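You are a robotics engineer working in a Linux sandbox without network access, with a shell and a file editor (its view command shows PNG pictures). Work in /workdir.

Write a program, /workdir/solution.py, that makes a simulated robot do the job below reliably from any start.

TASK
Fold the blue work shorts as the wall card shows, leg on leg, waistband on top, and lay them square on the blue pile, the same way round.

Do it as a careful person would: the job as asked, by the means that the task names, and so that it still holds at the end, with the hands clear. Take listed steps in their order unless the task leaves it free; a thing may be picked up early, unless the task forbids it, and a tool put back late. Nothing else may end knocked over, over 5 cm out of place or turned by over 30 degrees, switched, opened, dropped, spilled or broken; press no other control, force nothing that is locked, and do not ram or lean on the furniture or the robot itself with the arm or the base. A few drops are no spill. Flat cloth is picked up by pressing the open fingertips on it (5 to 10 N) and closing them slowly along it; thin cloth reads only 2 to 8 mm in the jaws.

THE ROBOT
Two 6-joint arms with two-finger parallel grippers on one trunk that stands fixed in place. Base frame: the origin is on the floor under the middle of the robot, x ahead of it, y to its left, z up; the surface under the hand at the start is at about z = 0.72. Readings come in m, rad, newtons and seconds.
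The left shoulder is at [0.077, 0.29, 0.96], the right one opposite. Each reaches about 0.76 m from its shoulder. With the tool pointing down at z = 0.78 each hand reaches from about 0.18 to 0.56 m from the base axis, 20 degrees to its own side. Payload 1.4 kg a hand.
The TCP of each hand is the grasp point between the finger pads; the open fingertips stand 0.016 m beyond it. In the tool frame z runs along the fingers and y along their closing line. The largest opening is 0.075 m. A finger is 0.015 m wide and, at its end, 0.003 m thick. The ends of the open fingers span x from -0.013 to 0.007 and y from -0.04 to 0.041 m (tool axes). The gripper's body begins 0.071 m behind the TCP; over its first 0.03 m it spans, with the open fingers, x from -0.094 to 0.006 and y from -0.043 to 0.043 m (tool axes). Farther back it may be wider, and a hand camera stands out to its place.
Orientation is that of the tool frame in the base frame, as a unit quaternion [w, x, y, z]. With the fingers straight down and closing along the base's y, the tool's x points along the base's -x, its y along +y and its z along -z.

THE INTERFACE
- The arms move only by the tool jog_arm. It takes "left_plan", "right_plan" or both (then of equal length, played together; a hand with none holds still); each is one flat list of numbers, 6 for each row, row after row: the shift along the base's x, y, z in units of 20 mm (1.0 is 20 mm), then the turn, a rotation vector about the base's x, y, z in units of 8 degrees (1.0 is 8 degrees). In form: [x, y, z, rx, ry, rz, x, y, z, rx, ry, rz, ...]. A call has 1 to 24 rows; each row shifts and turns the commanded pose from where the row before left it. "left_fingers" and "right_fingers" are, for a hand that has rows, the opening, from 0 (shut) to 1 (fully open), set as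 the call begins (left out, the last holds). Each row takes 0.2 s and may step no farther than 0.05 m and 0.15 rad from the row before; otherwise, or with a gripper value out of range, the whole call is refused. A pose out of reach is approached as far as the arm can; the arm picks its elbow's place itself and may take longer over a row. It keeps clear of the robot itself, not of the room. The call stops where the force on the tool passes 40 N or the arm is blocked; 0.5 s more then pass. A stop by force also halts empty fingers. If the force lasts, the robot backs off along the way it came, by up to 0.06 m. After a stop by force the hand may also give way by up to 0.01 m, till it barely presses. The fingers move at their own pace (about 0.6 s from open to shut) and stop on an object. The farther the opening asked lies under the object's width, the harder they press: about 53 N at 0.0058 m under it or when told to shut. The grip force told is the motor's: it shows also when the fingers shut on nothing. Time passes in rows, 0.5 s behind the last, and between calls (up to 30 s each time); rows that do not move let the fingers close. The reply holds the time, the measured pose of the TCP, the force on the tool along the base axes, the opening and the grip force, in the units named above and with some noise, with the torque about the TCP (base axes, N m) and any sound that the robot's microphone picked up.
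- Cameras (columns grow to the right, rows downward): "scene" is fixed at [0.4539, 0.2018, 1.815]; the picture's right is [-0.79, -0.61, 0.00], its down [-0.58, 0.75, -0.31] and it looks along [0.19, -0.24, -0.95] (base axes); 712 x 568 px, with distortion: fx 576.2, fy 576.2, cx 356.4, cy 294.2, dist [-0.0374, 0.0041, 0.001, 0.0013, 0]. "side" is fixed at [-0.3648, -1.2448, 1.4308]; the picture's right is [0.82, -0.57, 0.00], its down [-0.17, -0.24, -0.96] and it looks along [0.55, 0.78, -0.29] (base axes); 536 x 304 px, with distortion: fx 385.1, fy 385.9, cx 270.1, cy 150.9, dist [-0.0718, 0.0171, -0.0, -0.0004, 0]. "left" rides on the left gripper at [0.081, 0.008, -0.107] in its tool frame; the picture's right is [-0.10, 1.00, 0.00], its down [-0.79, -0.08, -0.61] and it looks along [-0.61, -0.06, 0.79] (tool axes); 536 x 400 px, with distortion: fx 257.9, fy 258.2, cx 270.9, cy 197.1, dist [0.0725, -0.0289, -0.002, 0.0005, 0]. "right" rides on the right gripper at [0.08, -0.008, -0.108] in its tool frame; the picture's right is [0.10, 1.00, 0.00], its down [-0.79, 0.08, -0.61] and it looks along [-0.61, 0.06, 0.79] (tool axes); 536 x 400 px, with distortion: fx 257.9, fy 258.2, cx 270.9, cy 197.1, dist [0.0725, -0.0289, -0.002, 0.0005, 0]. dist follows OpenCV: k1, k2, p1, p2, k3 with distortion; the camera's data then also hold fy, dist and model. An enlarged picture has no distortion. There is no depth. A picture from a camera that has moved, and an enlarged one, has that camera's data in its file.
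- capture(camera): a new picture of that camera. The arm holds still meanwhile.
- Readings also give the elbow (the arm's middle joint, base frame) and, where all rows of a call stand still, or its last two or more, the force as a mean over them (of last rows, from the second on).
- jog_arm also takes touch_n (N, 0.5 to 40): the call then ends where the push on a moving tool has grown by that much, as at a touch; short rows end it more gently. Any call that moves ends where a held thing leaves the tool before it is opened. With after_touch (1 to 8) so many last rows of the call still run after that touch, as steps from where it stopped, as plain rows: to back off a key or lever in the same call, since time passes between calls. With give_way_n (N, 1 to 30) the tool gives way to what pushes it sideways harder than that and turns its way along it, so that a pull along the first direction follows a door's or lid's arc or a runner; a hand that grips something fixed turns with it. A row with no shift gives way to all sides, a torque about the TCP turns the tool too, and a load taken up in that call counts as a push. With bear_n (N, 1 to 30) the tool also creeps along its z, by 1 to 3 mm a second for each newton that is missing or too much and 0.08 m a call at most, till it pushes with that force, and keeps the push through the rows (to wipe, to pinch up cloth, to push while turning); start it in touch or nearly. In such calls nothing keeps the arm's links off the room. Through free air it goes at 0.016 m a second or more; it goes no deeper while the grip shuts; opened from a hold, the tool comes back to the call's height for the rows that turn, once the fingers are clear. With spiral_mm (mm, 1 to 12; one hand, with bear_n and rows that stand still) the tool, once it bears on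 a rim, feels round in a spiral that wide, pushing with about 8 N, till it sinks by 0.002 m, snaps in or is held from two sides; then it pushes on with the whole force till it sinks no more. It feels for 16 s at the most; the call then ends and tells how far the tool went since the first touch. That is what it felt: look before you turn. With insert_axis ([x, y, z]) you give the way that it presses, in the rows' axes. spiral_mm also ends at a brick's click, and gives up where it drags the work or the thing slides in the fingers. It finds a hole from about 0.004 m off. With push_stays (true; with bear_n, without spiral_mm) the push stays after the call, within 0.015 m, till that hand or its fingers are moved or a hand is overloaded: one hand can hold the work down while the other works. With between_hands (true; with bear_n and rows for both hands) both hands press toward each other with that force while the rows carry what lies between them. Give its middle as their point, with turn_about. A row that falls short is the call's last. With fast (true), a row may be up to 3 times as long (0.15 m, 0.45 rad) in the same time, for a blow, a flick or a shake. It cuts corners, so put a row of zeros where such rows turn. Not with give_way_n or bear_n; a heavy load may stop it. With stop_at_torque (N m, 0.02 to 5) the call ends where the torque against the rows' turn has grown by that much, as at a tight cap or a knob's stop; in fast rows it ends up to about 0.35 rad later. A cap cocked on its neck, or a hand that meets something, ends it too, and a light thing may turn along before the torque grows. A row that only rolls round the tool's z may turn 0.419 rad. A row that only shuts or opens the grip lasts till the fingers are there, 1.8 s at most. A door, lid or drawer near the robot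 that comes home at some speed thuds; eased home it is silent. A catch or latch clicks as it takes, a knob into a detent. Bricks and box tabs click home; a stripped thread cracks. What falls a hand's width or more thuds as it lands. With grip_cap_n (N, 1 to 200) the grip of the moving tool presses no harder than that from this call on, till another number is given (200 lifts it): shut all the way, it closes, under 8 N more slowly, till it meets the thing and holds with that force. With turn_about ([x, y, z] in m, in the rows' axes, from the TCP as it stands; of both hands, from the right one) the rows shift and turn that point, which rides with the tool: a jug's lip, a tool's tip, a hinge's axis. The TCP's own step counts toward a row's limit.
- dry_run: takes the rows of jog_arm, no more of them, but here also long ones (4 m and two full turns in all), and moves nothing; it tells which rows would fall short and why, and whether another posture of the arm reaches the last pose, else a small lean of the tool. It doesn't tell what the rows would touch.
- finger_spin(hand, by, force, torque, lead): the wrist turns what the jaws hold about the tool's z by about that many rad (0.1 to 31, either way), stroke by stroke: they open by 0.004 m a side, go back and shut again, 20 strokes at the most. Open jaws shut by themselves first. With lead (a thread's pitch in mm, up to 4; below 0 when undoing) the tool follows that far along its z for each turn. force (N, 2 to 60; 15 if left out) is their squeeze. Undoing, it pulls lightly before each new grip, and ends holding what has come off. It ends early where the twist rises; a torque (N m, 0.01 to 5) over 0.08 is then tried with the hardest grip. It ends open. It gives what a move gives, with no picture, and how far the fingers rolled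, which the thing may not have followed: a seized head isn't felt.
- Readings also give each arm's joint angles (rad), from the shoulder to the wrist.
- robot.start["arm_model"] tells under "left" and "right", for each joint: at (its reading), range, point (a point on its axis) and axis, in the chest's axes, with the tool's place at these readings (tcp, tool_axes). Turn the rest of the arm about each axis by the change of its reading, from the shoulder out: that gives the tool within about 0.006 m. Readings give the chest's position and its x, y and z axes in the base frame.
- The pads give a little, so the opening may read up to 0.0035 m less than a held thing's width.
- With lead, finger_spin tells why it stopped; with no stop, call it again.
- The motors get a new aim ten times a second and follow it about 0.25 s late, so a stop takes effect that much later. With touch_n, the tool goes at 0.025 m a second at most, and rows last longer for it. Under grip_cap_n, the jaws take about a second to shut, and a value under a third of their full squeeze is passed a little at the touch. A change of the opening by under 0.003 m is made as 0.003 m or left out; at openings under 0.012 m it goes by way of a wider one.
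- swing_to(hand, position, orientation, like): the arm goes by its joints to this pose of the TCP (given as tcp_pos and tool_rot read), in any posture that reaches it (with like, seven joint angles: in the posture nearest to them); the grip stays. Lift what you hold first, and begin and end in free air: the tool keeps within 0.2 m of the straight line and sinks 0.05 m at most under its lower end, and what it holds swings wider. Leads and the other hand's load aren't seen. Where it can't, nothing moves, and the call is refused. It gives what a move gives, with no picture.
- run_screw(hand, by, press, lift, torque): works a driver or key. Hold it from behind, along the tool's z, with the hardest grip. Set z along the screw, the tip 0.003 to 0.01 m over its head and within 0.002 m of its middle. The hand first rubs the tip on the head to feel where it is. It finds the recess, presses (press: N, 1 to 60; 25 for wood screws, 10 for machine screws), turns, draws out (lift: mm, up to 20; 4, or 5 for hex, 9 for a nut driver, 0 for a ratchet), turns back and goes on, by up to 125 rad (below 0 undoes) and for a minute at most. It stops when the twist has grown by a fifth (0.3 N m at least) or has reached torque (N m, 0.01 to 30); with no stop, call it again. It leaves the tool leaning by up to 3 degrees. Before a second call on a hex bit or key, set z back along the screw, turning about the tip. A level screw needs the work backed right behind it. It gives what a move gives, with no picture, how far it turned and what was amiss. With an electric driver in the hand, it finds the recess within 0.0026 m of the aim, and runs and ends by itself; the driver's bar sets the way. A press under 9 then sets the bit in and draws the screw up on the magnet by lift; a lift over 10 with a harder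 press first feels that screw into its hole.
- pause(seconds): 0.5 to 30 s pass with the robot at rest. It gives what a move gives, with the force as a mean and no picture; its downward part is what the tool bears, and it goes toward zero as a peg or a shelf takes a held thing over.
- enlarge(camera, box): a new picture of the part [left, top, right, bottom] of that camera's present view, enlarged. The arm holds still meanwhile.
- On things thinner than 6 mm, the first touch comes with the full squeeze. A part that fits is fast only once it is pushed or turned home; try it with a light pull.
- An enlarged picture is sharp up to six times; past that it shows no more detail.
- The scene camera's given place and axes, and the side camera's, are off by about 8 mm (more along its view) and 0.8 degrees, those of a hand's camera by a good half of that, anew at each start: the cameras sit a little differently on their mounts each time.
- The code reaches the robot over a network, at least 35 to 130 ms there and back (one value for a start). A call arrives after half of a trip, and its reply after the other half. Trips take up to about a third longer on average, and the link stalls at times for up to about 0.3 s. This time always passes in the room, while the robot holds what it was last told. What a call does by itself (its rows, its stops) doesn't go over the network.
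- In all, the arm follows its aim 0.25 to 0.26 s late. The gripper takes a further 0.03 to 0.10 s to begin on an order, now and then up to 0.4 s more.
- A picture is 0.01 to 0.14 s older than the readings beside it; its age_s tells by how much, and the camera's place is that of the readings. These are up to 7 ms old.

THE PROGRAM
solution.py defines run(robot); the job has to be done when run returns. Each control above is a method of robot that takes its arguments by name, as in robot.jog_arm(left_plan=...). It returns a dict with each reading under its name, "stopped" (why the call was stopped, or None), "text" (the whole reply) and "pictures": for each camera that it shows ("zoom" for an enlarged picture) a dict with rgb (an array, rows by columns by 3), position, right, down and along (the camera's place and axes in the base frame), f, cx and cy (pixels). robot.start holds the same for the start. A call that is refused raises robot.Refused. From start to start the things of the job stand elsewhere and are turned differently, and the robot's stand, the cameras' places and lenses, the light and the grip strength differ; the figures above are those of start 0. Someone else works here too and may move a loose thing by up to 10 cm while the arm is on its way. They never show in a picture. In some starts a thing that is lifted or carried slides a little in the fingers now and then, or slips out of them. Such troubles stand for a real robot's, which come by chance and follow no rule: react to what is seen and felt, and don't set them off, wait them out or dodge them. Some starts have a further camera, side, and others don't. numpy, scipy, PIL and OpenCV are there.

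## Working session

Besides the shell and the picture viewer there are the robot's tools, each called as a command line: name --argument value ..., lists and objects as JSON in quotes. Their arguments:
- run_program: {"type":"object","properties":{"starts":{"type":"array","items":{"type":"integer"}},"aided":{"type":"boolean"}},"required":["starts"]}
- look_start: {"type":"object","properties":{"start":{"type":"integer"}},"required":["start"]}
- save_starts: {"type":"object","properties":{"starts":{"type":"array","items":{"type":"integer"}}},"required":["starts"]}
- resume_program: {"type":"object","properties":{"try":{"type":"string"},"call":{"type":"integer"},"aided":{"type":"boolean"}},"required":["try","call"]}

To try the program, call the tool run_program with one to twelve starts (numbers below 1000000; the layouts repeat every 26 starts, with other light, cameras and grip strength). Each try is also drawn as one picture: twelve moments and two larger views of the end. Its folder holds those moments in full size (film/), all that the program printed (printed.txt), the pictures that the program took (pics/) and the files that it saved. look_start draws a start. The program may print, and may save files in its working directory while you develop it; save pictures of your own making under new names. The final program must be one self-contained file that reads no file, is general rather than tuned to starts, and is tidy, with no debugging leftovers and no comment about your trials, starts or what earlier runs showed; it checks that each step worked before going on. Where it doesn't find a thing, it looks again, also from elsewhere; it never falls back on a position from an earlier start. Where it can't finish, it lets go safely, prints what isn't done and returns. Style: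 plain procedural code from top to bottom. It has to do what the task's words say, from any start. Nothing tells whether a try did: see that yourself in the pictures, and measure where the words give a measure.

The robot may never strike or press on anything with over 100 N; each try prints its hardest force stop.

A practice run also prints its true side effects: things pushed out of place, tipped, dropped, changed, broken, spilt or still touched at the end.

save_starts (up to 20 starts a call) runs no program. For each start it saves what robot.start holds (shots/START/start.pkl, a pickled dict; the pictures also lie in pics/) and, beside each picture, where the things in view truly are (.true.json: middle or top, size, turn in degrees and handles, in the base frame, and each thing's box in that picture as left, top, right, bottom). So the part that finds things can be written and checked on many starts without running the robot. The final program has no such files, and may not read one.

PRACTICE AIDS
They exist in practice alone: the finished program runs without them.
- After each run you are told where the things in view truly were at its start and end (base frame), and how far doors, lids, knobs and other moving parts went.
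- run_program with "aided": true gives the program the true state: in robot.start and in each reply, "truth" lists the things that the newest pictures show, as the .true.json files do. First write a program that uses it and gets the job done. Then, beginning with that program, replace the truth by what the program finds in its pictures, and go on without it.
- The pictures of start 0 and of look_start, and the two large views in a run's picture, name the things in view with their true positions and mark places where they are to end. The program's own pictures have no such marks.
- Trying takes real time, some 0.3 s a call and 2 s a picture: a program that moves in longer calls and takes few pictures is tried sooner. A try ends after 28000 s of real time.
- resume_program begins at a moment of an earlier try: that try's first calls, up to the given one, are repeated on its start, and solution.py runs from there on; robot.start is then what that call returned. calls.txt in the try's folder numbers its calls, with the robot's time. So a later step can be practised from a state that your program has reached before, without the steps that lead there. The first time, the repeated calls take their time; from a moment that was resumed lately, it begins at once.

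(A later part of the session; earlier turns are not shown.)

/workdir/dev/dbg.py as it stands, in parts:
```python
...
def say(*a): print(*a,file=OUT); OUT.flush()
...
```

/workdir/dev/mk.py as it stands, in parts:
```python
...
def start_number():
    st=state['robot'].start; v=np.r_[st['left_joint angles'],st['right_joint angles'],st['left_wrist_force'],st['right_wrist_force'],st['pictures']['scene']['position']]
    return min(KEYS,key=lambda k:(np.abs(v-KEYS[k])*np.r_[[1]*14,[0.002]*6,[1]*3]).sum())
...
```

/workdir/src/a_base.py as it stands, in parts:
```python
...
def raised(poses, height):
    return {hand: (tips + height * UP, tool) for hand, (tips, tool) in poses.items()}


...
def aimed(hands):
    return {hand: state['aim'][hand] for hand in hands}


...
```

```bash
cd /workdir; cat src/b_see.py
```

```text
# ---------------------------------------------------------------- seeing

def blueness(rgb, blur):
    smooth = cv2.GaussianBlur(rgb.astype(np.float32), (0, 0), blur) + 6
    return np.log(smooth[..., 2] / smooth[..., 0]), smooth.mean(2)


def cloth_blueness(rgb):
    """How blue the cloth is to this camera, from a picture that shows cloth and table."""
    blue, light = blueness(rgb, 2)
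    pale = np.median(blue[light > np.percentile(light, 80)])
    cloth = (blue > pale + 0.28) & (blue < pale + 0.58)
    return np.median(blue[cloth]) if cloth.mean() > 0.02 else None


def see(camera):
    """Take a picture.  Its view holds labels (1 cloth, -1 table, 0 other) and rays to the cloth's edges."""
    picture = state['robot'].capture(camera=camera)['pictures'][camera]
    if state['blue'].get(camera) is None:
        state['blue'][camera] = cloth_blueness(picture['rgb'])
    level = state['blue'][camera]
    view = {'camera': camera, 'joints': joints(camera) if camera in HANDS else None,
            'position': np.array(picture['position']),
            'axes': np.transpose([picture['right'], picture['down'], picture['along']]),
            'lens': np.array([[picture['f'], 0, picture['cx']], [0, picture.get('fy', picture['f']), picture['cy']], [0, 0, 1]]),
            'bend': np.array(picture.get('dist', [0] * 5), float),
            'labels': np.zeros(picture['rgb'].shape[:2], np.float32), 'rays': np.zeros((0, 3))}
    if level is None:
        return view
    blue, light = blueness(picture['rgb'], 1.6)
    blue -= level
    cloth = cv2.morphologyEx(((blue > -0.12) & (blue < 0.2)).astype(np.uint8), cv2.MORPH_OPEN, np.ones((3, 3)))
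    lit = light > (1.15 * np.median(light[cloth > 0]) if cloth.any() else 0)
    table = cv2.morphologyEx(((blue < -0.34) & (blue > -0.6) & lit).astype(np.uint8), cv2.MORPH_OPEN, np.ones((2, 2)))
    view['labels'] = cloth.astype(np.float32) - table
    between = (cv2.distanceTransform(1 - cloth, cv2.DIST_L2, 3) < 4) & (cv2.distanceTransform(1 - table, cv2.DIST_L2, 3) < 3.5)
    over = blueness(picture['rgb'], 1)[0] - (level - 0.29)
    edges = []
    for dy, dx in ((0, 1), (1, 0)):
        a, b = over[:over.shape[0] - dy, :over.shape[1] - dx], over[dy:, dx:]
        y, x = np.nonzero((a * b < 0) & between[:a.shape[0], :a.shape[1]])
        share = a[y, x] / (a[y, x] - b[y, x])
        edges.append(np.c_[x + share * dx, y + share * dy])
    edges = np.vstack(edges)
    if len(edges):
        edges = edges[np.unique(edges // 4, axis=0, return_index=True)[1]]
        flat = cv2.undistortPoints(edges[:, None].astype(float), view['lens'], view['bend'])[:, 0]
        rays = np.c_[flat, np.ones(len(flat))]
        view['rays'] = rays[rays @ view['axes'][2] < -0.3 * np.linalg.norm(rays, axis=1)]
    return view


def viewpoint(view, errors):
    """The true position and axes of a view's camera.  Errors: six joint offsets, the mount's turn, its shift."""
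    error = errors[view['camera']]
    position, axes = view['position'] + view['axes'] @ error[9:], view['axes'] @ turned(error[6:9])
    if view['joints'] is None:
        return position, axes
    rotation, shift = misreading(view['camera'], view['joints'], error[:6])
    return rotation @ position + shift, rotation @ axes


def sight_lines(views, errors):
    """Each edge ray as its spot at table height, its run for each metre of height, and that spot's likely error."""
    lines = []
    for view in views:
        position, axes = viewpoint(view, errors)
        rays, height = view['rays'] @ axes.T, position[2] - TABLE
        run = rays[:, :2] / np.minimum(rays[:, 2:], -0.05)
        blur = 0.0015 if view['joints'] is None else 0.005
        lines.append(np.c_[position[:2] - run * height, run, 0.001 + blur * height * (1 + (run ** 2).sum(1))])
    return np.vstack(lines)


def miss(lines, shape, place):
    """How far each sight line passes outside a shape at this place."""
    return np.min([outside(outline, in_own(place, lines[:, :2] + height * lines[:, 2:4])) for outline, height in shape], 0)


def labels_at(views, spots, height):
    """What the views show at these spots: from 1 (cloth) to -1 (table); 0 where they don't tell."""
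    total, count = 0, 0
    for view in views:
        position, axes = viewpoint(view, state['errors'])
        ahead = (np.c_[spots, np.full(len(spots), TABLE + height)] - position) @ axes
        flat = ahead[:, :2] / np.maximum(ahead[:, 2:], 1e-3)
        r2 = (flat ** 2).sum(1, keepdims=True)
        pixels = flat * (1 + view['bend'][0] * r2 + view['bend'][1] * r2 ** 2) @ view['lens'][:2, :2] + view['lens'][:2, 2]
        rows, columns = view['labels'].shape
        shown = (r2[:, 0] < 2) & (pixels >= 0).all(1) & (pixels <= (columns - 1, rows - 1)).all(1)
        x, y = np.where(shown[:, None], pixels, 0).round().astype(int).T
        label = view['labels'][y, x] * shown * (2 if view['joints'] is None else 1)
        total, count = total + label, count + np.abs(label)
    return total / np.maximum(count, 1)


def within(points, part):
    if part is None:
        return np.ones(len(points), bool)
    return (points[:, 0] > part[0]) & (points[:, 0] < part[1]) & (points[:, 1] > part[2]) & (points[:, 1] < part[3])


def search(views, shape, guess, shift, turn, part=None):
    """The place near the guess where most of the outline has cloth inside it and table outside."""
    points, normals = rim(shape[0][0])
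    points, normals = points[within(points, part)], normals[within(points, part)]
    middle = points.mean(0)
    centre, cell = on_table(guess, middle), 0.005
    half = int((np.linalg.norm(points - middle, axis=1).max() + shift + 0.03) / cell) + 2
    grid = np.stack(np.meshgrid(*[np.arange(-half, half + 1)] * 2, indexing='ij'), -1).reshape(-1, 2)
    chart = labels_at(views, centre + cell * grid, np.mean([height for _, height in shape]))
    chart = cv2.GaussianBlur(chart.reshape(2 * half + 1, -1), (0, 0), 1).ravel()
    steps = grid[(np.abs(grid).max(1) <= shift / cell) & (grid % 2 == 0).all(1)]
    stride = np.array([2 * half + 1, 1])
    best = (-np.inf, guess)
    for change in np.arange(-(turn // 2), turn // 2 + 1) * 2.0:
        heading = guess[2] + change
        inner, outer = [(((points - middle + band * normals) @ spin(heading).T / cell).round().astype(int) + half) @ stride
                        for band in (-0.012, 0.012)]
        cells = (steps @ stride)[:, None]
        score = np.clip(np.minimum(chart[cells + inner], -chart[cells + outer]), -0.4, 1).mean(1)
        score -= 0.03 * ((steps * cell / shift) ** 2).sum(1) + 0.03 * (change / turn) ** 2
        if score.max() > best[0]:
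            best = score.max(), placed(middle, centre + cell * steps[score.argmax()], heading)
    return best[1]


def locate(views, shape, guess, shift=0.12, turn=16, part=None):
    """The place of a shape, or of a part (u from, u to, v from, v to) of it; None if the views don't show it."""
    place = search(views, shape, guess, shift, turn, part)
    points, normals = rim(shape[0][0])
    points, normals = points[within(points, part)], normals[within(points, part)]
    middle, height = points.mean(0), np.mean([height for _, height in shape])
    lines = sight_lines(views, state['errors'])
    for band, scale in ((0.02, 3), (0.01, 1)):
        spots = in_own(place, lines[:, :2] + height * lines[:, 2:4])
        near = lines[within(spots, part) & (np.abs(miss(lines, shape, place)) < band)]
        if len(near) < 10:
            return None
        centre, heading = on_table(place, middle), place[2]
        fit = least_squares(lambda x: np.r_[miss(near, shape, placed(middle, centre + x[:2] / 100, heading + x[2])) / near[:, 4], x / 2],
                            np.zeros(3), loss='cauchy', f_scale=scale, diff_step=1e-4)
        place = placed(middle, centre + fit.x[:2] / 100, heading + fit.x[2])
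    deep, inner, outer = [labels_at(views, on_table(place, points + band * normals), height) for band in (-0.025, -0.012, 0.012)]
    agrees, differs = np.mean((inner > 0.3) & (outer < -0.3)), np.mean((deep < -0.3) & (inner < -0.3))
    doubt = np.sqrt(np.diag(np.linalg.inv(fit.jac.T @ fit.jac)))
    state['fit'] = agrees, differs, doubt, len(near)
    return place if agrees > 0.25 and differs < 0.15 and doubt[:2].max() < 0.3 else None


def beside(views, shape, place):
    """The views without the edges that belong to this shape."""
    return [dict(view, rays=view['rays'][miss(sight_lines([view], state['errors']), shape, place) > 0.008]) for view in views]


def sticks_out(views, shape, place):
    """How far the cloth's edges reach beyond a shape, stray points aside."""
    misses = miss(sight_lines(views, state['errors']), shape, place)
    misses = misses[np.abs(misses) < 0.15]
    return np.percentile(misses, 95) if len(misses) else np.inf


def adjust(views, things, scales):
    """Fit the errors of arms and cameras, and the places of the things, to all these views together.

    things is a list of (shape, place).  Gives the new places and, for each view, the share of its edges that fit.
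    """
    cameras = sorted({view['camera'] for view in views})
    likely = {camera: np.r_[[0.045] * 6, [0.008] * 3, [0.004] * 3] if camera in HANDS else
              np.r_[[0] * 6, [0.014] * 3, [0.012] * 3] for camera in cameras}
    thinned = [dict(view, rays=view['rays'][::len(view['rays']) // 150 + 1]) for view in views]

    def unpack(x):
        errors = {camera: x[12 * k:12 * k + 12] * likely[camera] for k, camera in enumerate(cameras)}
        return errors, [place + change * (0.03, 0.03, 3) for (_, place), change in zip(things, x[12 * len(cameras):].reshape(-1, 3))]

    def misses(x, some):
        errors, places = unpack(x)
        lines = sight_lines(some, errors)
        return np.min([miss(lines, shape, place) for (shape, _), place in zip(things, places)], 0) / lines[:, 4]

    def costs(x, scale):
        errors, edges = unpack(x)[0], misses(x, thinned)
        # Joint offsets mostly turn the hand; they leave the TCP within some millimetres of its reading.
        drift = [forward(view['camera'], view['joints'] + errors[view['camera']][:6])[0] - forward(view['camera'], view['joints'])[0]
                 for view in views if view['joints'] is not None]
        return np.r_[0.3 * np.sign(edges) * np.sqrt(np.log1p((edges / scale) ** 2)), x, np.ravel(drift) / 0.004]

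    x = np.r_[np.concatenate([state['errors'][camera] / np.maximum(likely[camera], 1e-9) for camera in cameras]), np.zeros(3 * len(things))]
    for scale in scales:
        x = least_squares(costs, x, args=(scale,), max_nfev=8, ftol=1e-3).x
    errors, places = unpack(x)
    state['errors'].update(errors)
    return places, [np.mean(np.abs(misses(x, [view])) < 1.5) if len(view['rays']) else 0 for view in thinned]
```

```bash
cd /workdir; cat src/c_steps.py
```

```text
# ---------------------------------------------------------------- small actions

def look(cameras=('scene',) + HANDS):
    state['views'] = [see(camera) for camera in cameras]
    return state['views']


def overview():
    """Poses high over the table's near edge from which the hands' cameras see the work."""
    return {hand: pose((0.255, 0.26 * side), 0.33, -30 * side, (20, -25 * side)) for hand, side in SIDE.items()}


def watch_pose(pile):
    """Where the right hand's camera sees the pile and the table before it."""
    return pose((0.38, min(0.08, pile[1] - 0.48)), 0.31, 75, (28, 65))


def stand_back():
    """Take the open hands up, back along the table and then out to the overview."""
    up = {hand: (np.r_[tips[:2], max(tips[2], TABLE + 0.12)], tool) for hand, (tips, tool) in aimed(HANDS).items()}
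    back = {hand: (np.r_[0.32, (2 * up[hand][0][1] + tips[1]) / 3, TABLE + 0.26], tool) for hand, (tips, tool) in overview().items()}
    move([up, back, overview()], fingers=1)
    take_stock(HANDS)


def find(name, shape, guess, shift=0.12, turn=16, part=None):
    """Locate a thing in the last pictures; failing that, look again from elsewhere and search more widely."""
    place = locate(state['views'], shape, guess, shift, turn, part)
    if place is None:
        stand_back()
        views = look()
        move([{hand: pose((0.3, 0.2 * side), 0.29, -80 * side, (18, 0)) for hand, side in SIDE.items()}])
        state['views'] = views + look(HANDS)
        place = locate(state['views'], shape, guess, shift + 0.1, turn + 10, part)
        if place is None:
            raise Trouble(name + ' could not be found')
        stand_back()
    return place


def hover(poses, fingers):
    """Bring the hands over these poses, from above."""
    if not move([raised(poses, 0.14), raised(poses, 0.07)], fingers=fingers):
        raise Trouble('the hands did not get over the cloth')


def approach(places, find_again, poses_at, fingers):
    """Hover over the cloth and look again, until it is seen to lie where the hands are.  Gives its places."""
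    for _ in range(4):
        hover(poses_at(places), fingers)
        look()
        places = find_again(places)
        if all(np.linalg.norm(tips + 0.07 * UP - state['aim'][hand][0]) < 0.025 for hand, (tips, _) in poses_at(places).items()):
            return places
    raise Trouble('the shorts do not lie still')


def press(poses, force):
    """Set the fingertips on the cloth and bear on it."""
    take_stock(poses)
    move([raised(poses, 0.03), raised(poses, 0.003)], step=0.014)
    move([aimed(poses)] * 7, bear_n=force)


def lift(hands):
    """Go straight up from bearing on the cloth."""
    move([raised(aimed(hands), 0.08)], step=0.025)
    take_stock(hands)


def carry(way, step, thickness):
    """Move hands that hold cloth, and make sure that they still do."""
    arrived = move(way, step=step)
    if any(width(hand) < thickness for hand in way[0]):
        raise Slip('the cloth slipped out of the fingers')
    if not arrived and any(np.linalg.norm(where(hand)[0] - tips) > 0.08 for hand, (tips, _) in way[-1].items()):
        raise Trouble('a hand was stopped on its way')


def pinch(places, find_again, poses_at, opening, force, thickness):
    """Press open fingertips on the cloth and close them along it, until each hand holds enough.  Gives its places."""
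    for attempt in range(3):
        places = approach(places, find_again, poses_at, opening)
        poses = poses_at(places)
        press(poses, force + 2 * attempt)
        move([aimed(poses)] * 2, fingers=0, grip_cap_n=50, bear_n=force + 2 * attempt)
        if all(width(hand) > thickness for hand in poses):
            return places
        move([aimed(poses)] * 2, fingers=opening)
        lift(poses)
    raise Trouble('the cloth could not be pinched up')


def slide(way):
    """Press shut fingers on the cloth at the first poses, take it along through the others, stand back and look.

    Friction holds the soft arms back, so each stage aims ahead by what the last one lacked.
    """
    press(way[0], 3)
    lead = {hand: 0.003 * UP for hand in way[0]}
    for poses in way[1:]:
        if not move([shifted(poses, lead)], step=0.025, bear_n=1):
            break
        for hand in lead:
            lead[hand][:2] = np.clip(lead[hand][:2] + 0.7 * (poses[hand][0] - where(hand)[0])[:2], -0.06, 0.06)
    move([{hand: (np.r_[where(hand)[0][:2], tips[2]], tool) for hand, (tips, tool) in aimed(lead).items()}])
    lift(lead)
    stand_back()
    look()


def let_go():
    """Set down whatever the hands hold and take them clear."""
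    take_stock(HANDS)
    low = {hand: (np.r_[tips[:2], min(tips[2], TABLE + 0.06)], tool) for hand, (tips, tool) in aimed(HANDS).items()
           if 0.001 < width(hand) < 0.015}
    if low:
        move([low], step=0.02)
        move([aimed(low)], fingers=0.6)
    stand_back()


def persist(step):
    """Do a step.  After a slip, set the cloth down and begin the step anew from fresh pictures."""
    for _ in range(2):
        try:
            return step()
        except Slip:
            let_go()
            look()
    return step()


# ---------------------------------------------------------------- the steps

# Parts of the spread shorts: (u from, u to, v from, v to).
BODY = (0.22, 0.6, -0.4, 0.12)
INNER_LEG = (-0.1, 0.175, 0.0, 0.22)
LEFT_CORNERS = {'left': (0.37, 0.6, 0.07, 0.4), 'right': (-0.1, 0.16, 0.2, 0.4)}
RIGHT_ENDS = {'left': (0.3, 0.6, -0.4, -0.05), 'right': (-0.1, 0.16, -0.4, -0.15)}
RIGHT_HALF = (-0.1, 0.6, -0.4, -0.08)
# The first fold: where the hands pinch the left half, and where they lay it on the right one.
GRIPS = {'left': np.array([0.451, 0.190]), 'right': np.array([0.035, 0.3075])}
LANDINGS = {'left': np.array([0.451, -0.182]), 'right': np.array([0.030, -0.297])}
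RIDGE = np.array([0.210, -0.140])       # the middle of the second fold
# The folded shorts: where the left hand holds them, and the part that stays down.
HITCH = np.array([-0.090, 0.116])
TRAILING_PART = (-0.11, 0.2, -0.2, 0.13)
UNFURLING = np.array([-0.019, 0.014])   # how far the raised corner reaches out again as it is lowered
SQUARE = 3.3                            # the heading of the trailing part when the whole lies square


def find_pile(guess):
    """Look for the pile with both hands' cameras, from further places if need be."""
    for aside in (0, 0.08, -0.08):
        y = min(guess[1] + aside, state['home'][1] + 0.62)
        move([{'left': pose((0.26, y - 0.1), 0.31, 35, (18, 30)), 'right': watch_pose(guess)}])
        views = look()
        move([{'left': pose((0.29, y - 0.15), 0.31, 80, (20, 25))}])
        views = views + look(['left'])
        pile = locate(views, PILE, guess, 0.2, 30)
        if pile is not None:
            return pile, views
    raise Trouble('the pile could not be found')


def survey():
    """Find the shorts and the pile, and calibrate arms and cameras on their edges."""
    for _ in range(3):
        state['errors'] = {camera: np.zeros(12) for camera in state['errors']}
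        take_stock(HANDS)
        views = look(HANDS)
        move([overview()], fingers=1)
        views = views + look()
        shorts = search([views[2]], SPREAD, np.array([0.24, 0.0, 0.0]), 0.25, 24)
        for u, v, height, yaw, lean in ((0.08, 0.24, 0.29, -90, 18), (0.2, 0.18, 0.24, -90, 25),
                                        (0.22, 0.18, 0.09, -90, 15), (0.09, 0.20, 0.13, 0, 0)):
            move([{hand: pose(np.clip(on_table(shorts, (u, v * side)), (0.3, -0.34), (0.47, 0.34)), height, yaw * side, (lean, 0))
                   for hand, side in SIDE.items()}])
            views = views + look(HANDS)
        (state['home'],), _ = adjust(views, [(SPREAD, shorts)], (8, 3))
        pile, more = find_pile(np.r_[on_table(state['home'], (0.2, 0.55)), state['home'][2]])
        (state['home'], state['pile']), fits = adjust(views + more, [(SPREAD, state['home']), (PILE, pile)], (2, 0.7))
        stand_back()
        if np.mean(fits) > 0.5:
            return
    raise Trouble('the shorts are not to be seen spread flat')


def turn_shorts():
    """Give the spread shorts a quarter turn, so that their left side lies toward the robot."""
    home = state['home']
    goal = on_table(home, CROTCH)
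    goal += np.clip((0.47, -0.04) - goal, (-0.02, -0.03), (0.07, 0.02))
    grips = {'left': (0.37, 0.18), 'right': (0.15, -0.205)}

    def poses_at(shorts, s=0):
        crotch = on_table(shorts, CROTCH)
        spot = crotch + (goal - crotch) * s ** 3 + (0, 0.035 * np.sin(np.pi * s))
        place = placed(CROTCH, spot, shorts[2] + (home[2] + 90 - shorts[2]) * s)
        return {hand: pose(on_table(place, grips[hand]), 0, yaw) for hand, yaw in (('left', 55 * s - 115), ('right', 90 * s))}

    shorts = approach(home, lambda old: find('the shorts', SPREAD, old), poses_at, 0)
    slide([poses_at(shorts, s) for s in np.linspace(0, 1, 13)])
    state['shorts'] = placed(CROTCH, goal, home[2] + 88)


def bring_leg():
    """Draw the left leg, which lags in the turn, into line, and push its corner in to where a hand can pinch it.

    Gives the places of the parts that the hands are to pinch.
    """
    body = find('the turned shorts', SPREAD, state['shorts'], part=BODY)
    nearest = max(0.235, state['home'][0])
    crotch = on_table(body, CROTCH)
    leg = find('the left leg', SPREAD, placed(CROTCH, crotch, body[2] - 25), 0.04, 34, INNER_LEG)
    if leg[2] < body[2] - 6:
        grip = next(((0.04, v) for v in np.arange(0.22, 0.08, -0.01) if on_table(leg, (0.04, v))[0] > nearest + 0.01), (0.04, 0.08))
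        root = on_table(leg, CROTCH)
        way = [{'left': pose(on_table(body, (0.41, 0.08)), 0, -70),
                'right': pose(on_table(placed(CROTCH, root + (crotch - root) * s, leg[2] + (body[2] - leg[2]) * s), grip), 0, 88)}
               for s in np.linspace(0, 1, 6)]
        hover(way[0], 0)
        slide(way)
        leg = find('the left leg', SPREAD, body, 0.05, 14, INNER_LEG)
    for _ in range(3):
        push = nearest - on_table(leg, HEM_CORNER)[0]
        if push < 0.01:
            break
        grip = next(((0.05, v) for v in np.arange(0.27, 0.1, -0.01) if on_table(leg, (0.05, v))[0] > nearest - 0.015), (0.05, 0.1))
        spot, shift = on_table(leg, grip), (0.85 * push + 0.02) * np.array([1, 0.1])
        way = [{'right': pose(spot + shift * s, 0, 88, (6, 180))} for s in np.linspace(0, 1, 5)]
        hover(way[0], 0)
        slide(way)
        leg = find('the corner of the left leg', SPREAD, placed(grip, spot + shift, leg[2] + 8), 0.06, 24, LEFT_CORNERS['right'])
    return {'left': body, 'right': leg}


def fold_leg_on_leg():
    """Take the left side by waistband and hem, draw the shorts near, and lay the left half on the right."""
    def find_again(old):
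        return {hand: find('a corner of the left side', SPREAD, old[hand], 0.06, 14, LEFT_CORNERS[hand]) for hand in HANDS}

    def poses_at(places):
        waist, hem = (on_table(places[hand], GRIPS[hand]) for hand in HANDS)
        return {'left': pose(waist, 0, places['left'][2] - 180),
                'right': pose(hem, 0, np.clip(places['right'][2], 80, 90 + 300 * max(0, hem[0] - 0.235)))}

    def held(x_left, z_left, lean_left, x_right, z_right, lean_right):
        span = np.linalg.norm(GRIPS['left'] - GRIPS['right']) - 0.004
        y = waist[1] - np.sqrt(span ** 2 - (z_left - z_right) ** 2 - (x_left - x_right) ** 2)
        return {'left': pose((x_left, waist[1]), z_left, -90, (lean_left, 0)),
                'right': pose((x_right, y), z_right, 90, (lean_right, 0))}

    def over(share, z_left, z_right, lean_left, lean_right):
        spots = {hand: on_table(ends[hand], LANDINGS[hand] * (1, share)) for hand in HANDS}
        return {'left': pose(spots['left'], z_left, ends['left'][2] - 180, (lean_left, 0)),
                'right': pose(spots['right'], z_right, ends['right'][2], (lean_right, 0))}

    def update_ends(shift, turn):
        for hand in HANDS:
            seen = locate(state['views'], SPREAD, ends[hand], shift, turn, RIGHT_ENDS[hand])
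            ends[hand] = ends[hand] if seen is None else seen

    pinch(bring_leg(), find_again, poses_at, 0.6, 7, 0.0013)
    waist, hem = (state['aim'][hand][0] for hand in HANDS)
    back = max(0.225, state['home'][0] - 0.06)
    carry([held(waist[0] + 0.01, 0.04, -10, hem[0] + 0.015, 0.05, -10), held(waist[0], 0.10, -20, hem[0] + 0.01, 0.18, -15)], 0.03, 0.001)
    take_stock(HANDS)
    carry([held(back + 0.06, 0.16, -10, back + 0.01, 0.27, 5), held(back + 0.05, 0.22, 0, back, 0.35, 15)], 0.03, 0.001)
    lower = locate(look(), SPREAD, placed(CROTCH, np.array([back + 0.1, waist[1] - 0.26]), 96), part=RIGHT_HALF)
    if lower is None:
        raise Trouble('the right half could not be found')
    ends = {hand: lower for hand in HANDS}
    update_ends(0.05, 14)
    move([over(0, 0.17, 0.29, -10, 10), over(0.5, 0.11, 0.18, -20, 10), over(0.85, 0.05, 0.065, -25, 0)], step=0.03)
    look()
    update_ends(0.03, 6)
    take_stock(HANDS)
    move([over(1, 0.016, 0.016, -25, 0)], step=0.015)
    move([shifted(aimed(HANDS), dict.fromkeys(HANDS, (0.005, 0, 0)))], fingers=0.25)
    move([shifted(aimed(HANDS), dict.fromkeys(HANDS, (0.015, 0, 0.05)))], step=0.015)
    stand_back()
    look()
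    state['shorts'] = find_strip(lower)
    if sticks_out(beside(state['views'], PILE, state['pile']), STRIP, state['shorts']) > 0.04:
        raise Trouble('the legs do not lie on each other')


def find_strip(guess, turn=16):
    return find('the shorts folded leg on leg', STRIP, guess, turn=turn)


def turn_strip():
    """Turn the folded shorts back, so that their hems lie toward the robot again."""
    pile, strip = state['pile'], state['shorts']
    goal = np.array([np.clip(state['home'][0] + 0.18, 0.43, 0.46), min(0.06, pile[1] - 0.35)])
    grips = {'left': ((0.35, -0.05), -50), 'right': ((0.07, -0.23), 38)}

    def poses_at(strip, s=0):
        start, heading = on_table(strip, RIDGE), strip[2] + (-17 - strip[2]) * s
        spot = start + (goal - start) * s
        if s > 0:               # keep the waistband's corner off the pile
            spot[1] = min(spot[1], pile[1] - 0.485 + 0.003 * max(0, 50 - heading))
        place = placed(RIDGE, spot, heading)
        return {hand: pose(on_table(place, grip), 0, 0.8 * heading + yaw, (12 * s, -90 * SIDE[hand]))
                for hand, (grip, yaw) in grips.items()}

    for _ in range(3):
        strip = approach(strip, find_strip, poses_at, 0)
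        slide([poses_at(strip, s) for s in np.linspace(0, 1, 15)])
        strip = find_strip(placed(RIDGE, goal, -12), 40)
        if strip[2] < 0:
            state['shorts'] = strip
            return
    raise Trouble('the folded shorts do not turn')


def on_ridge(middle, heading, height, lean):
    """Both hands on the line of the second fold, their fingers closing across it."""
    return {hand: pose(middle + spin(heading) @ (0, 0.105 * SIDE[hand]), height, heading + 90, (tilt, heading + 90), (lean, heading))
            for hand, tilt in (('left', -5), ('right', 20))}


def fold_in_half():
    """Lift the shorts by the line of the fold and lay them down with the legs under the waistband.

    The left hand keeps hold of its corner.
    """
    def along(s, height, lean):
        return on_ridge(end + spin(heading) @ (s, 0), heading, height, lean)

    state['pile'] = find_pile(state['pile'])[0]
    stand_back()
    strip = pinch(state['shorts'], find_strip, lambda place: on_ridge(on_table(place, RIDGE), place[2] + 1.2, 0, 0), 1, 9, 0.005)
    middle, heading = on_table(strip, RIDGE), max(state['pile'][2], -4) - 23
    end = np.clip(on_table(state['pile'], (-0.04, -0.35)), (0.38, -0.1), (0.40, 0.25)) - spin(heading) @ (0, 0.105)
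    carry([on_ridge(middle + (0.01, 0), strip[2], 0.10, 8)], 0.035, 0.004)
    take_stock(HANDS)
    carry([on_ridge(middle + (0.04, 0), (strip[2] + heading) / 2, 0.21, 30), along(0.24, 0.32, 52), along(0.31, 0.32, 60)], 0.035, 0.004)
    carry([along(0.32, 0.29, 60), along(0.26, 0.255, 55), along(0.235, 0.21, 50), along(0.15, 0.16, 40),
           along(0.07, 0.09, 35), along(0, 0.04, 30)], 0.025, 0.004)
    move([aimed(['right'])], fingers=0.6)
    move([{'right': along(-0.02, 0.06, 20)['right']}, {'right': along(-0.02, 0.14, 5)['right']},
          {'right': pose(end + (0, -0.2), 0.28, 70, (20, 60))}, {'right': watch_pose(state['pile'])}])
    state['shorts'] = placed(HITCH, where('left')[0][:2], heading)


def trail(path, heading):
    """The headings that the folded shorts take as their corner is drawn along a path toward the pile.

    They swing in behind the hand like a trailer, a shorter one while they are all on the table.
    """
    headings = [heading]
    for spot, step in zip(path, np.diff(path, axis=0)):
        free = np.interp(spot[1], (-0.17, -0.09), (1, 0))
        drawbar, length = headings[-1] + 111 + 14 * free, 0.219 - 0.064 * free
        headings.append(headings[-1] + np.degrees(np.linalg.norm(step) / length * np.sin(np.radians(direction(step) - drawbar))))
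    return headings


def tow_path(start, heading, hitch):
    """The curve to the pile's corner after which the shorts lie square, in the pile's own frame."""
    s = np.linspace(0, 1, int(np.linalg.norm(hitch - start) / 0.025) + 2)[:, None]
    paths = [(1 - s) ** 2 * start + 2 * s * (1 - s) * (bend, 0.085) + s ** 2 * (hitch + UNFURLING)
             for bend in np.arange(-0.06, 0.24, 0.005)]
    return min(paths, key=lambda path: abs(trail(path, heading)[-1] - SQUARE))


def find_packet(guess):
    return find('the folded shorts', PACKET, guess, 0.08, 20, TRAILING_PART)


def lay_on_pile():
    """Draw the folded shorts by their raised corner onto the pile, looking twice on the way, and let go."""
    def towing(spot, heading, height, lean, tilt):
        yaw = pile[2] + heading
        return {'left': pose(on_table(pile, spot), height, yaw + 90, (tilt, yaw + 90), (lean, yaw))}

    def corner_grip(packet):
        spot = in_own(pile, on_table(packet, HITCH - (0.015, 0)))
        return towing(spot, packet[2] - pile[2], 0.035 if spot[1] > -0.16 else 0.005, 0, 10)

    pile, hitch = state['pile'], HITCH
    if width('left') > 0.02:
        move([{'right': watch_pose(pile)}])
        state['shorts'] = pinch(find_packet(state['shorts']), find_packet, corner_grip, 1, 9, 0.005)
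        lift(['left'])
    moved = locate(beside(look(), PACKET, state['shorts']), PILE, pile)
    if moved is not None and np.linalg.norm(moved[:2] - pile[:2]) > 0.015:
        pile = state['pile'] = moved
    heading = state['shorts'][2] - pile[2]
    take_stock(['left'])
    for halt in (-0.11, -0.01, None):
        path = tow_path(in_own(pile, where('left')[0][:2]), heading, hitch)
        headings = trail(path, heading)
        to_go = np.linalg.norm(path - path[-1], axis=1)
        count = len(path) if halt is None else max(2, np.sum(path[:, 1] < halt))
        move([towing(path[k], headings[k], np.interp(to_go[k], (0, 0.11), (0.06, 0.085)), 19 + 22 * to_go[k],
                     np.interp(to_go[k], (0.11, 0.26, 0.5), (38, 20, -5))) for k in range(1, count)], step=0.03)
        spot = where('left')[0][:2]
        heading = headings[np.linalg.norm(on_table(pile, path) - spot, axis=1).argmin()]
        state['shorts'] = placed(hitch, spot, pile[2] + heading)
        if width('left') < 0.004:
            raise Slip('the folded shorts slipped out of the fingers')
        if halt is not None:
            packet = locate(beside(look(['scene', 'right']), PILE, pile), PACKET, state['shorts'], 0.04, 16, TRAILING_PART)
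            if packet is not None:
                heading, hitch = packet[2] - pile[2], 0.6 * HITCH + 0.4 * in_own(packet, spot)
    take_stock(['left'])
    move([towing(path[-1], 0, 0.05, 20, 38)])
    move([aimed(['left'])], fingers=0.6)
    move([towing(path[-1] + (-0.015, -0.025), 0, 0.10, 10, 38)])


def pat_flat():
    """Press the roll of the fold down, with the wrist leaning away from the wall; then look at the pile."""
    pile = state['pile']
    take_stock(['left'])
    for v in (0.13, 0.085, 0.035, -0.025, -0.085):
        pat = {'left': pose(on_table(pile, (-0.1, v)), 0.045, pile[2] + 90, (22 + 125 * v, pile[2] + 90))}
        move([raised(pat, 0.05)], fingers=0)
        move([raised(pat, -0.023), raised(pat, -0.023), raised(pat, 0.05)], step=0.02)
    move([{'left': pose((0.26, pile[1] - 0.1), 0.31, 35, (18, 30))}], fingers=1)
    if sticks_out(look(), FULL_PILE, pile) > 0.025:
        raise Trouble('the shorts stick out over the pile')


def run(robot):
    begin(robot)
    to_do = ['folding leg on leg', 'folding in half', 'laying square on the pile']
    try:
        survey()
        turn_shorts()
        persist(fold_leg_on_leg)
        to_do.pop(0)
        turn_strip()
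        persist(fold_in_half)
        to_do.pop(0)
        persist(lay_on_pile)
        pat_flat()
        print('The shorts lie folded on the pile.')
    except (Trouble, robot.Refused) as trouble:
        print(f'Not done: {", ".join(to_do)}; {trouble}.')
        let_go()


def begin(robot):
    state.update(robot=robot, reply=robot.start, model=robot.start['arm_model'], chest=np.array(robot.start['chest position']),
                 errors=dict.fromkeys(('scene',) + HANDS), blue={}, aim={}, command={})
```

```bash
cd /workdir; python dev/k11.py 050; cat dev/k11.py; cat dev/dbg.py; ls runs | tail -15
```

```text
050_start26  headings [3.8 3.2 3.4] edges [ 7. 23.  9. 19.] size [-9. -8.] mid [11. 16.] centre [-7. 36.] nl [-132.  162.] nr [-116. -114.] own [-90. 111.] top 0.782
050_start27  headings [-0.3  0.3 -0.4] edges [ 4. 10. -1.  1.] size [-5. -9.] mid [2. 5.] centre [-13.  28.] nl [-133.  154.] nr [-135. -119.] own [-87. 120.] top 0.778
050_start28  headings [ 1.  -0.6  0. ] edges [ 4.  3. -4.  6.] size [-8.  4.] mid [-0.  5.] centre [-17.  27.] nl [-135.  164.] nr [-135. -114.] own [-88. 116.] top 0.782
050_start29  headings [5.2 5.4 3.1] edges [ 3. 16. 12. 24.] size [3. 1.] mid [ 8. 11.] centre [-3. 36.] nl [-136.  158.] nr [-122. -104.] own [-87. 113.] top 0.782
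050_start31  headings [ 1.5  0.5 -0.9] edges [12. -6.  2.  8.] size [-8. 15.] mid [6. 1.] centre [-15.  26.] nl [-123.  165.] nr [-127. -118.] own [-85. 121.] top 0.782
050_start32  headings [1.  0.5 2.4] edges [ 7. 11.  2. -4.] size [ -8. -15.] mid [5. 3.] centre [-11.  22.] nl [-132.  152.] nr [-120. -126.] own [-93. 112.] top 0.781
050_start35  headings [-2.6 -3.7 -3.5] edges [  2. -18.   8. -15.] size [-4. -3.] mid [  7. -17.] centre [-8.  7.] nl [-120.  143.] nr [-137. -127.] own [-91. 122.] top 0.781
050_start36  headings [-0.4 -1.4 -1.2] edges [18. 18.  2.  1.] size [-18. -19.] mid [11. 10.] centre [ 0. 28.] nl [-116.  159.] nr [-121.  -97.] own [-89. 112.] top 0.785
050_start38  headings [ 0.  -0.   0.9] edges [ 9. -1.  5.  6.] size [-4.  7.] mid [7. 3.] centre [-9. 29.] nl [-130.  165.] nr [-125. -112.] own [-88. 115.] top 0.784
050_start41  headings [-1.3 -3.4 -4.6] edges [-14.  -5.  -2.   8.] size [3. 6.] mid [-8. -1.] centre [-20.  24.] nl [-130.  166.] nr [-153. -117.] own [-91. 118.] top 0.779
050_start44  headings [ 0.5 -0.1 -5.3] edges [-5. -1. -5. -2.] size [-0. -1.] mid [-5. -1.] centre [-15.  20.] nl [-120.  156.] nr [-144.  -99.] own [-86. 115.] top 0.781
050_start45  headings [-4.2 -5.9 -5. ] edges [ 1. 14.  4. 18.] size [-15. -11.] mid [ 4. 14.] centre [-16.  34.] nl [-114.  177.] nr [-138.  -97.] own [-94. 115.] top 0.786
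[ 0.3 -0.4 -0.9 -6.2 -2.8  3.9  4.1] [2.4 2.9 3.  6.  9.6 5.7 8.5]
"final placing in the true pile frame"
exec(open('/workdir/dev/off.py').read())
import re
rows=[]
for R in sys.argv[1:]:
  for d in sorted(glob.glob(f'/workdir/runs/{R}_*'),key=lambda s:int(s.split('start')[1])):
    L=pickle.load(open(d+'/log.pkl','rb')); T=open(d+'/log.txt').read().split('\n'); TP=L.get('pile')
    tr={p['n']:t for p in L['pics'] for t in p['truth'] or [] if 'own_corners' in t}
    t=tr[max(tr)]
    if t['lies_open']>0.4: print(d,'not folded'); continue
    o=in_own(TP,np.array(t['own_corners']+[t['neck']]+t['corners'])[:,:2])*1e3; B,B1,A1,A,N=o[:5]; K=o[5:]
    nl=K[np.argmin(K[:,0]-K[:,1])]; nr=K[np.argmin(K[:,0]+K[:,1])]
    hs=[direction(N-(A+A1)/2)-90,direction(N-nl),direction(nl-nr)-90]; h=np.mean(hs[:2])
    lo,hi=o.min(0),o.max(0); q=o@spin(h); size=q.max(0)-q.min(0); mid=spin(h)@((q.max(0)+q.min(0))/2)
    tow=[l for l in T if l.startswith('TOW')]; own=np.array(re.findall(r'\[(.*?)\]',tow[-1])[1].split(),float)*1e3 if tow else np.zeros(2)
    print(f"{d.split('/')[-1]:12s} headings {np.round(hs,1)} edges {(np.r_[lo,hi]-[-139,-158.5,139,158.5]).round()} size {(size-(278,317)).round()} mid {mid.round()} centre {(in_own(TP,t['centre'][:2])*1e3).round()} nl {nl.round()} nr {nr.round()} own {own.round()} top {t['top_z']}")
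    rows.append([*hs,*(size-(278,317)),*mid])
r=np.array(rows); print(r.mean(0).round(1),r.std(0).round(1))


# ======== development harness ========
import pickle, copy, base64, traceback, sys
np.set_printoptions(precision=3, suppress=True, linewidth=200)
LOG={'pics':[], 'states':{}, 'n':0, 'truth':None}
OUT=open('log.txt','w')
def say(*a): print(*a,file=OUT); OUT.flush()
def snapshot(): return copy.deepcopy({k:v for k,v in state.items() if k not in('robot','reply','views')})
class Proxy:
    def __init__(s,r): s.r=r; s.start=r.start; s.Refused=r.Refused
    def __getattr__(s,name):
        f=getattr(s.r,name)
        def call(**kw):
            r=f(**kw); LOG['n']+=1
            if name!='capture': LOG['last']={k:v for k,v in r.items() if k not in('pictures','truth')}
            LOG['states'][LOG['n']]=(snapshot(),LOG.get('last'),LOG.get('frame'))
            if name=='capture':
                c=kw['camera']; p=dict(r['pictures'][c]); p['rgb']=cv2.imencode('.png',p['rgb'])[1]
                LOG['pics'].append(dict(n=LOG['n'],cam=c,pic=p,reply={k:v for k,v in state['reply'].items() if 'joint' in k},truth=r.get('truth')))
                for t in r.get('truth') or []:
                    if 'own_corners' in t: LOG['truth']=t
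                    if 'folded' in t['name'] and abs(t['centre'][2]-0.744)<0.003: LOG['pile']=np.r_[t['centre'][:2],t['yaw']+90]
            return r
        return call
_move=move
def move(way,*a,**kw):
    ok=_move(way,*a,**kw); r=state['reply']; who=sys._getframe(1+(sys._getframe(1).f_code.co_name=='carry')).f_code.co_name
    for h in way[0]:
        p,R=where(h); g,Gm=state['aim'][h] if ok else way[-1][h]
        say(f"#{LOG['n']} {who:12s} t={r['t']:.1f} {h[0]} p={p} e={((p-g)*1000).round()} r={np.degrees(Rotation.from_matrix(R@Gm.T).as_rotvec()).round()} z={R[:,2].round(2)} F={r[h+'_wrist_force']} w={r[h+'_width']}")
    extra=[l for l in r['text'].split('\n') if not l.startswith(('t:','left_','right_','chest','left joints','right joints','stops so far'))]
    if extra or not ok: say('   >>',ok,extra); print('#',LOG['n'],who,ok,extra)
    return ok
_locate=locate
def locate(views,shape,guess,*a,**kw):
    state['fit']=None; r=_locate(views,shape,guess,*a,**kw); f=state.pop('fit')
    say(f"#{LOG['n']} locate {sys._getframe(1+(sys._getframe(1).f_code.co_name=='find')).f_code.co_name} {[v['camera'][0] for v in views]} guess {guess} -> {r}", '' if f is None else 'agree %.2f differ %.2f doubt %s n %d'%f)
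    return r
def tplace(c,own):
    c=np.array(c)[:,:2]; own=np.array(own); a=c-c.mean(0); b=own-own.mean(0)
    th=np.degrees(np.arctan2((b[:,0]*a[:,1]-b[:,1]*a[:,0]).sum(),(a*b).sum())); return placed(own.mean(0),c.mean(0),th)
OWN=np.array([[0,.317],[0,-.317],[.479,-.196],[.479,.196]])
def tcorners():
    "true corners B,B',A',A in the program's frame"
    c=np.array(LOG['truth']['own_corners']); return np.c_[on_table(LOG['frame'],c[:,:2]),c[:,2]]
def tshow(tag=''):
    t=LOG['truth']
    if t and LOG.get('frame') is not None: say(f"#{LOG['n']} TRUTH {tag}",tcorners().round(3).tolist(),'top',t['top_z'],'centre',on_table(LOG['frame'],t['centre'][:2]),'open',t.get('lies_open'))
PK=np.array([(0.135,0.152),(0.131,-0.040),(0.061,-0.137)])
def tpacket():
    t=LOG['truth']; TP=LOG.get('pile'); P=state['pile']
    if not t or TP is None: return
    c=in_own(TP,np.array(t['own_corners'])[:,:2]); neck=in_own(TP,t['neck'][:2]); allp=np.vstack([c,neck,in_own(TP,np.array(t['corners'])[:,:2])]); pl=tplace(np.array([neck,c[2],c[1]]),PK)
    say(f"#{LOG['n']} LAYERS hitch {(in_own(P,where('left')[0][:2])*1e3).round()} B-B' {((c[0]-c[1])@spin(pl[2])*1e3).round()} A-A' {((c[3]-c[2])@spin(pl[2])*1e3).round()} B' {((in_own(pl,c[1]))*1e3).round()} edges {((np.r_[allp.min(0),allp.max(0)]-[-.139,-.1585,.139,.1585])*1e3).round()} heading {pl[2]:.1f} top {t['top_z']}")
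_out=sticks_out
def sticks_out(*a):
    r=_out(*a); say(f"#{LOG['n']} STICKS {r*1e3:.1f}"); return r
_adjust=adjust
def adjust(*a):
    r=_adjust(*a); say('FITS',np.round(r[1],2),np.mean(r[1]).round(2)); return r
_tow=tow_path
def tow_path(*a):
    r=_tow(*a); say('TOW',*a,'umax',r[:,0].max().round(3),'end heading',round(trail(r,a[1])[-1],1)); return r
_look=look
def look(*a,**kw):
    LOG['truth']=None; v=_look(*a,**kw); tshow(sys._getframe(1).f_code.co_name)
    if sys._getframe(1).f_code.co_name in('lay_on_pile','entry','pat_flat'): tpacket()
    return v
_survey=survey
def survey():
    _survey(); ts=[t for p in LOG['pics'] for t in p['truth'] or [] if 'own_corners' in t]
    say('survey',state['home'],state['pile'])
    for c in state['errors']: say('   ',c,np.degrees(state['errors'][c][:9]).round(1),(state['errors'][c][9:]*1e3).round(1))
    if ts:
        S=tplace(ts[-1]['own_corners'],OWN); d=state['home'][2]-S[2]; LOG['frame']=placed(S[:2],state['home'][:2],d)
        P=LOG['pile']; msg=f"shorts err {(state['home']-S)*[1e3,1e3,1]} pile err in frame {(state['pile']-np.r_[on_table(LOG['frame'],P[:2]),P[2]+d])*[1e3,1e3,1]}"
        say(msg)
_run=run
def run(robot):
    robot=Proxy(robot)
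    try:
        if 'RESUME' in globals():
            near=[x for x in pickle.loads(base64.b64decode(RESUME))]
            first=robot.start if 'left_tcp_pos' in robot.start else robot.r.pause(seconds=0.5)
            n,st,last,fr=min(near,key=lambda x:np.abs(np.array(x[2]['left_joint angles']+x[2]['right_joint angles'])-(first['left_joint angles']+first['right_joint angles'])).sum())
            state.update(st,robot=robot,reply=first); LOG.update(n=n+(first is not robot.start),frame=fr,last=last); entry()
        elif 'entry' in globals(): begin(robot); entry()
        else: _run(robot)
    except Exception: traceback.print_exc(file=sys.stdout); say(traceback.format_exc())
    finally: pickle.dump(LOG,open('log.pkl','wb'))
047_start12
048_start9
049_start12
050_start26
050_start27
050_start28
050_start29
050_start31
050_start32
050_start35
050_start36
050_start38
050_start41
050_start44
050_start45
```

```bash
cd /workdir; cp -r src /tmp/src_050
python - <<'E'
import re
p='src/c_steps.py'; s=open(p).read()
s=s.replace("UNFURLING = np.array([-0.019, 0.014])","UNFURLING = np.array([-0.022, 0.011])")
s=s.replace("RIDGE = np.array([0.210, -0.140])","RIDGE = np.array([0.209, -0.140])")
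s=s.replace("place[2] + 1.2, 0, 0)","place[2] + 1, 0, 0)")
s=s.replace("FULL_PILE, pile) > 0.025","FULL_PILE, pile) > 0.03")
open(p,'w').write(s)
E
cat > dev/slip.py <<'E'

PLAN={0:('fold_leg_on_leg',1,'right'),1:('fold_leg_on_leg',1,'left'),2:('fold_leg_on_leg',2,'right'),3:('fold_in_half',1,'left'),5:('fold_in_half',1,'right'),6:('lay_on_pile',1,'left'),7:('lay_on_pile',2,'left'),8:('fold_in_half',2,'right')}
CNT={}
_move2=_move
def _move(way,*a,**kw):
    ok=_move2(way,*a,**kw); f=sys._getframe(2); who=f.f_back.f_code.co_name if f.f_code.co_name=='carry' else f.f_code.co_name
    CNT[who]=CNT.get(who,0)+1
    st,n,hand=PLAN[start_number()]
    if who==st and CNT[who]==n:
        say('INDUCED SLIP',st,n,hand)
        _move2([aimed([hand])]*3,fingers=0.5); _move2([raised(aimed([hand]),0.02)]*3,fingers=0)
    return ok
E
python dev/mk.py dev dev/slip.py; ls shots | tr '\n' ' '; grep -n "WAIST_CORNER\|find_pile\|HEM_CORNER" src/*.py
```

```text
0 1 10 104 109 11 12 13 130 135 14 15 16 17 18 19 2 26 3 31 4 41 45 5 52 57 6 67 7 71 78 8 83 9 93 97 src/a_base.py:22:CROTCH, HEM_CORNER, WAIST_CORNER = LEFT_CUT[0], LEFT_CUT[4], LEFT_CUT[-1]
src/c_steps.py:153:def find_pile(guess):
src/c_steps.py:182:        pile, more = find_pile(np.r_[on_table(state['home'], (0.2, 0.55)), state['home'][2]])
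src/c_steps.py:227:        push = nearest - on_table(leg, HEM_CORNER)[0]
src/c_steps.py:333:    state['pile'] = find_pile(state['pile'])[0]
```

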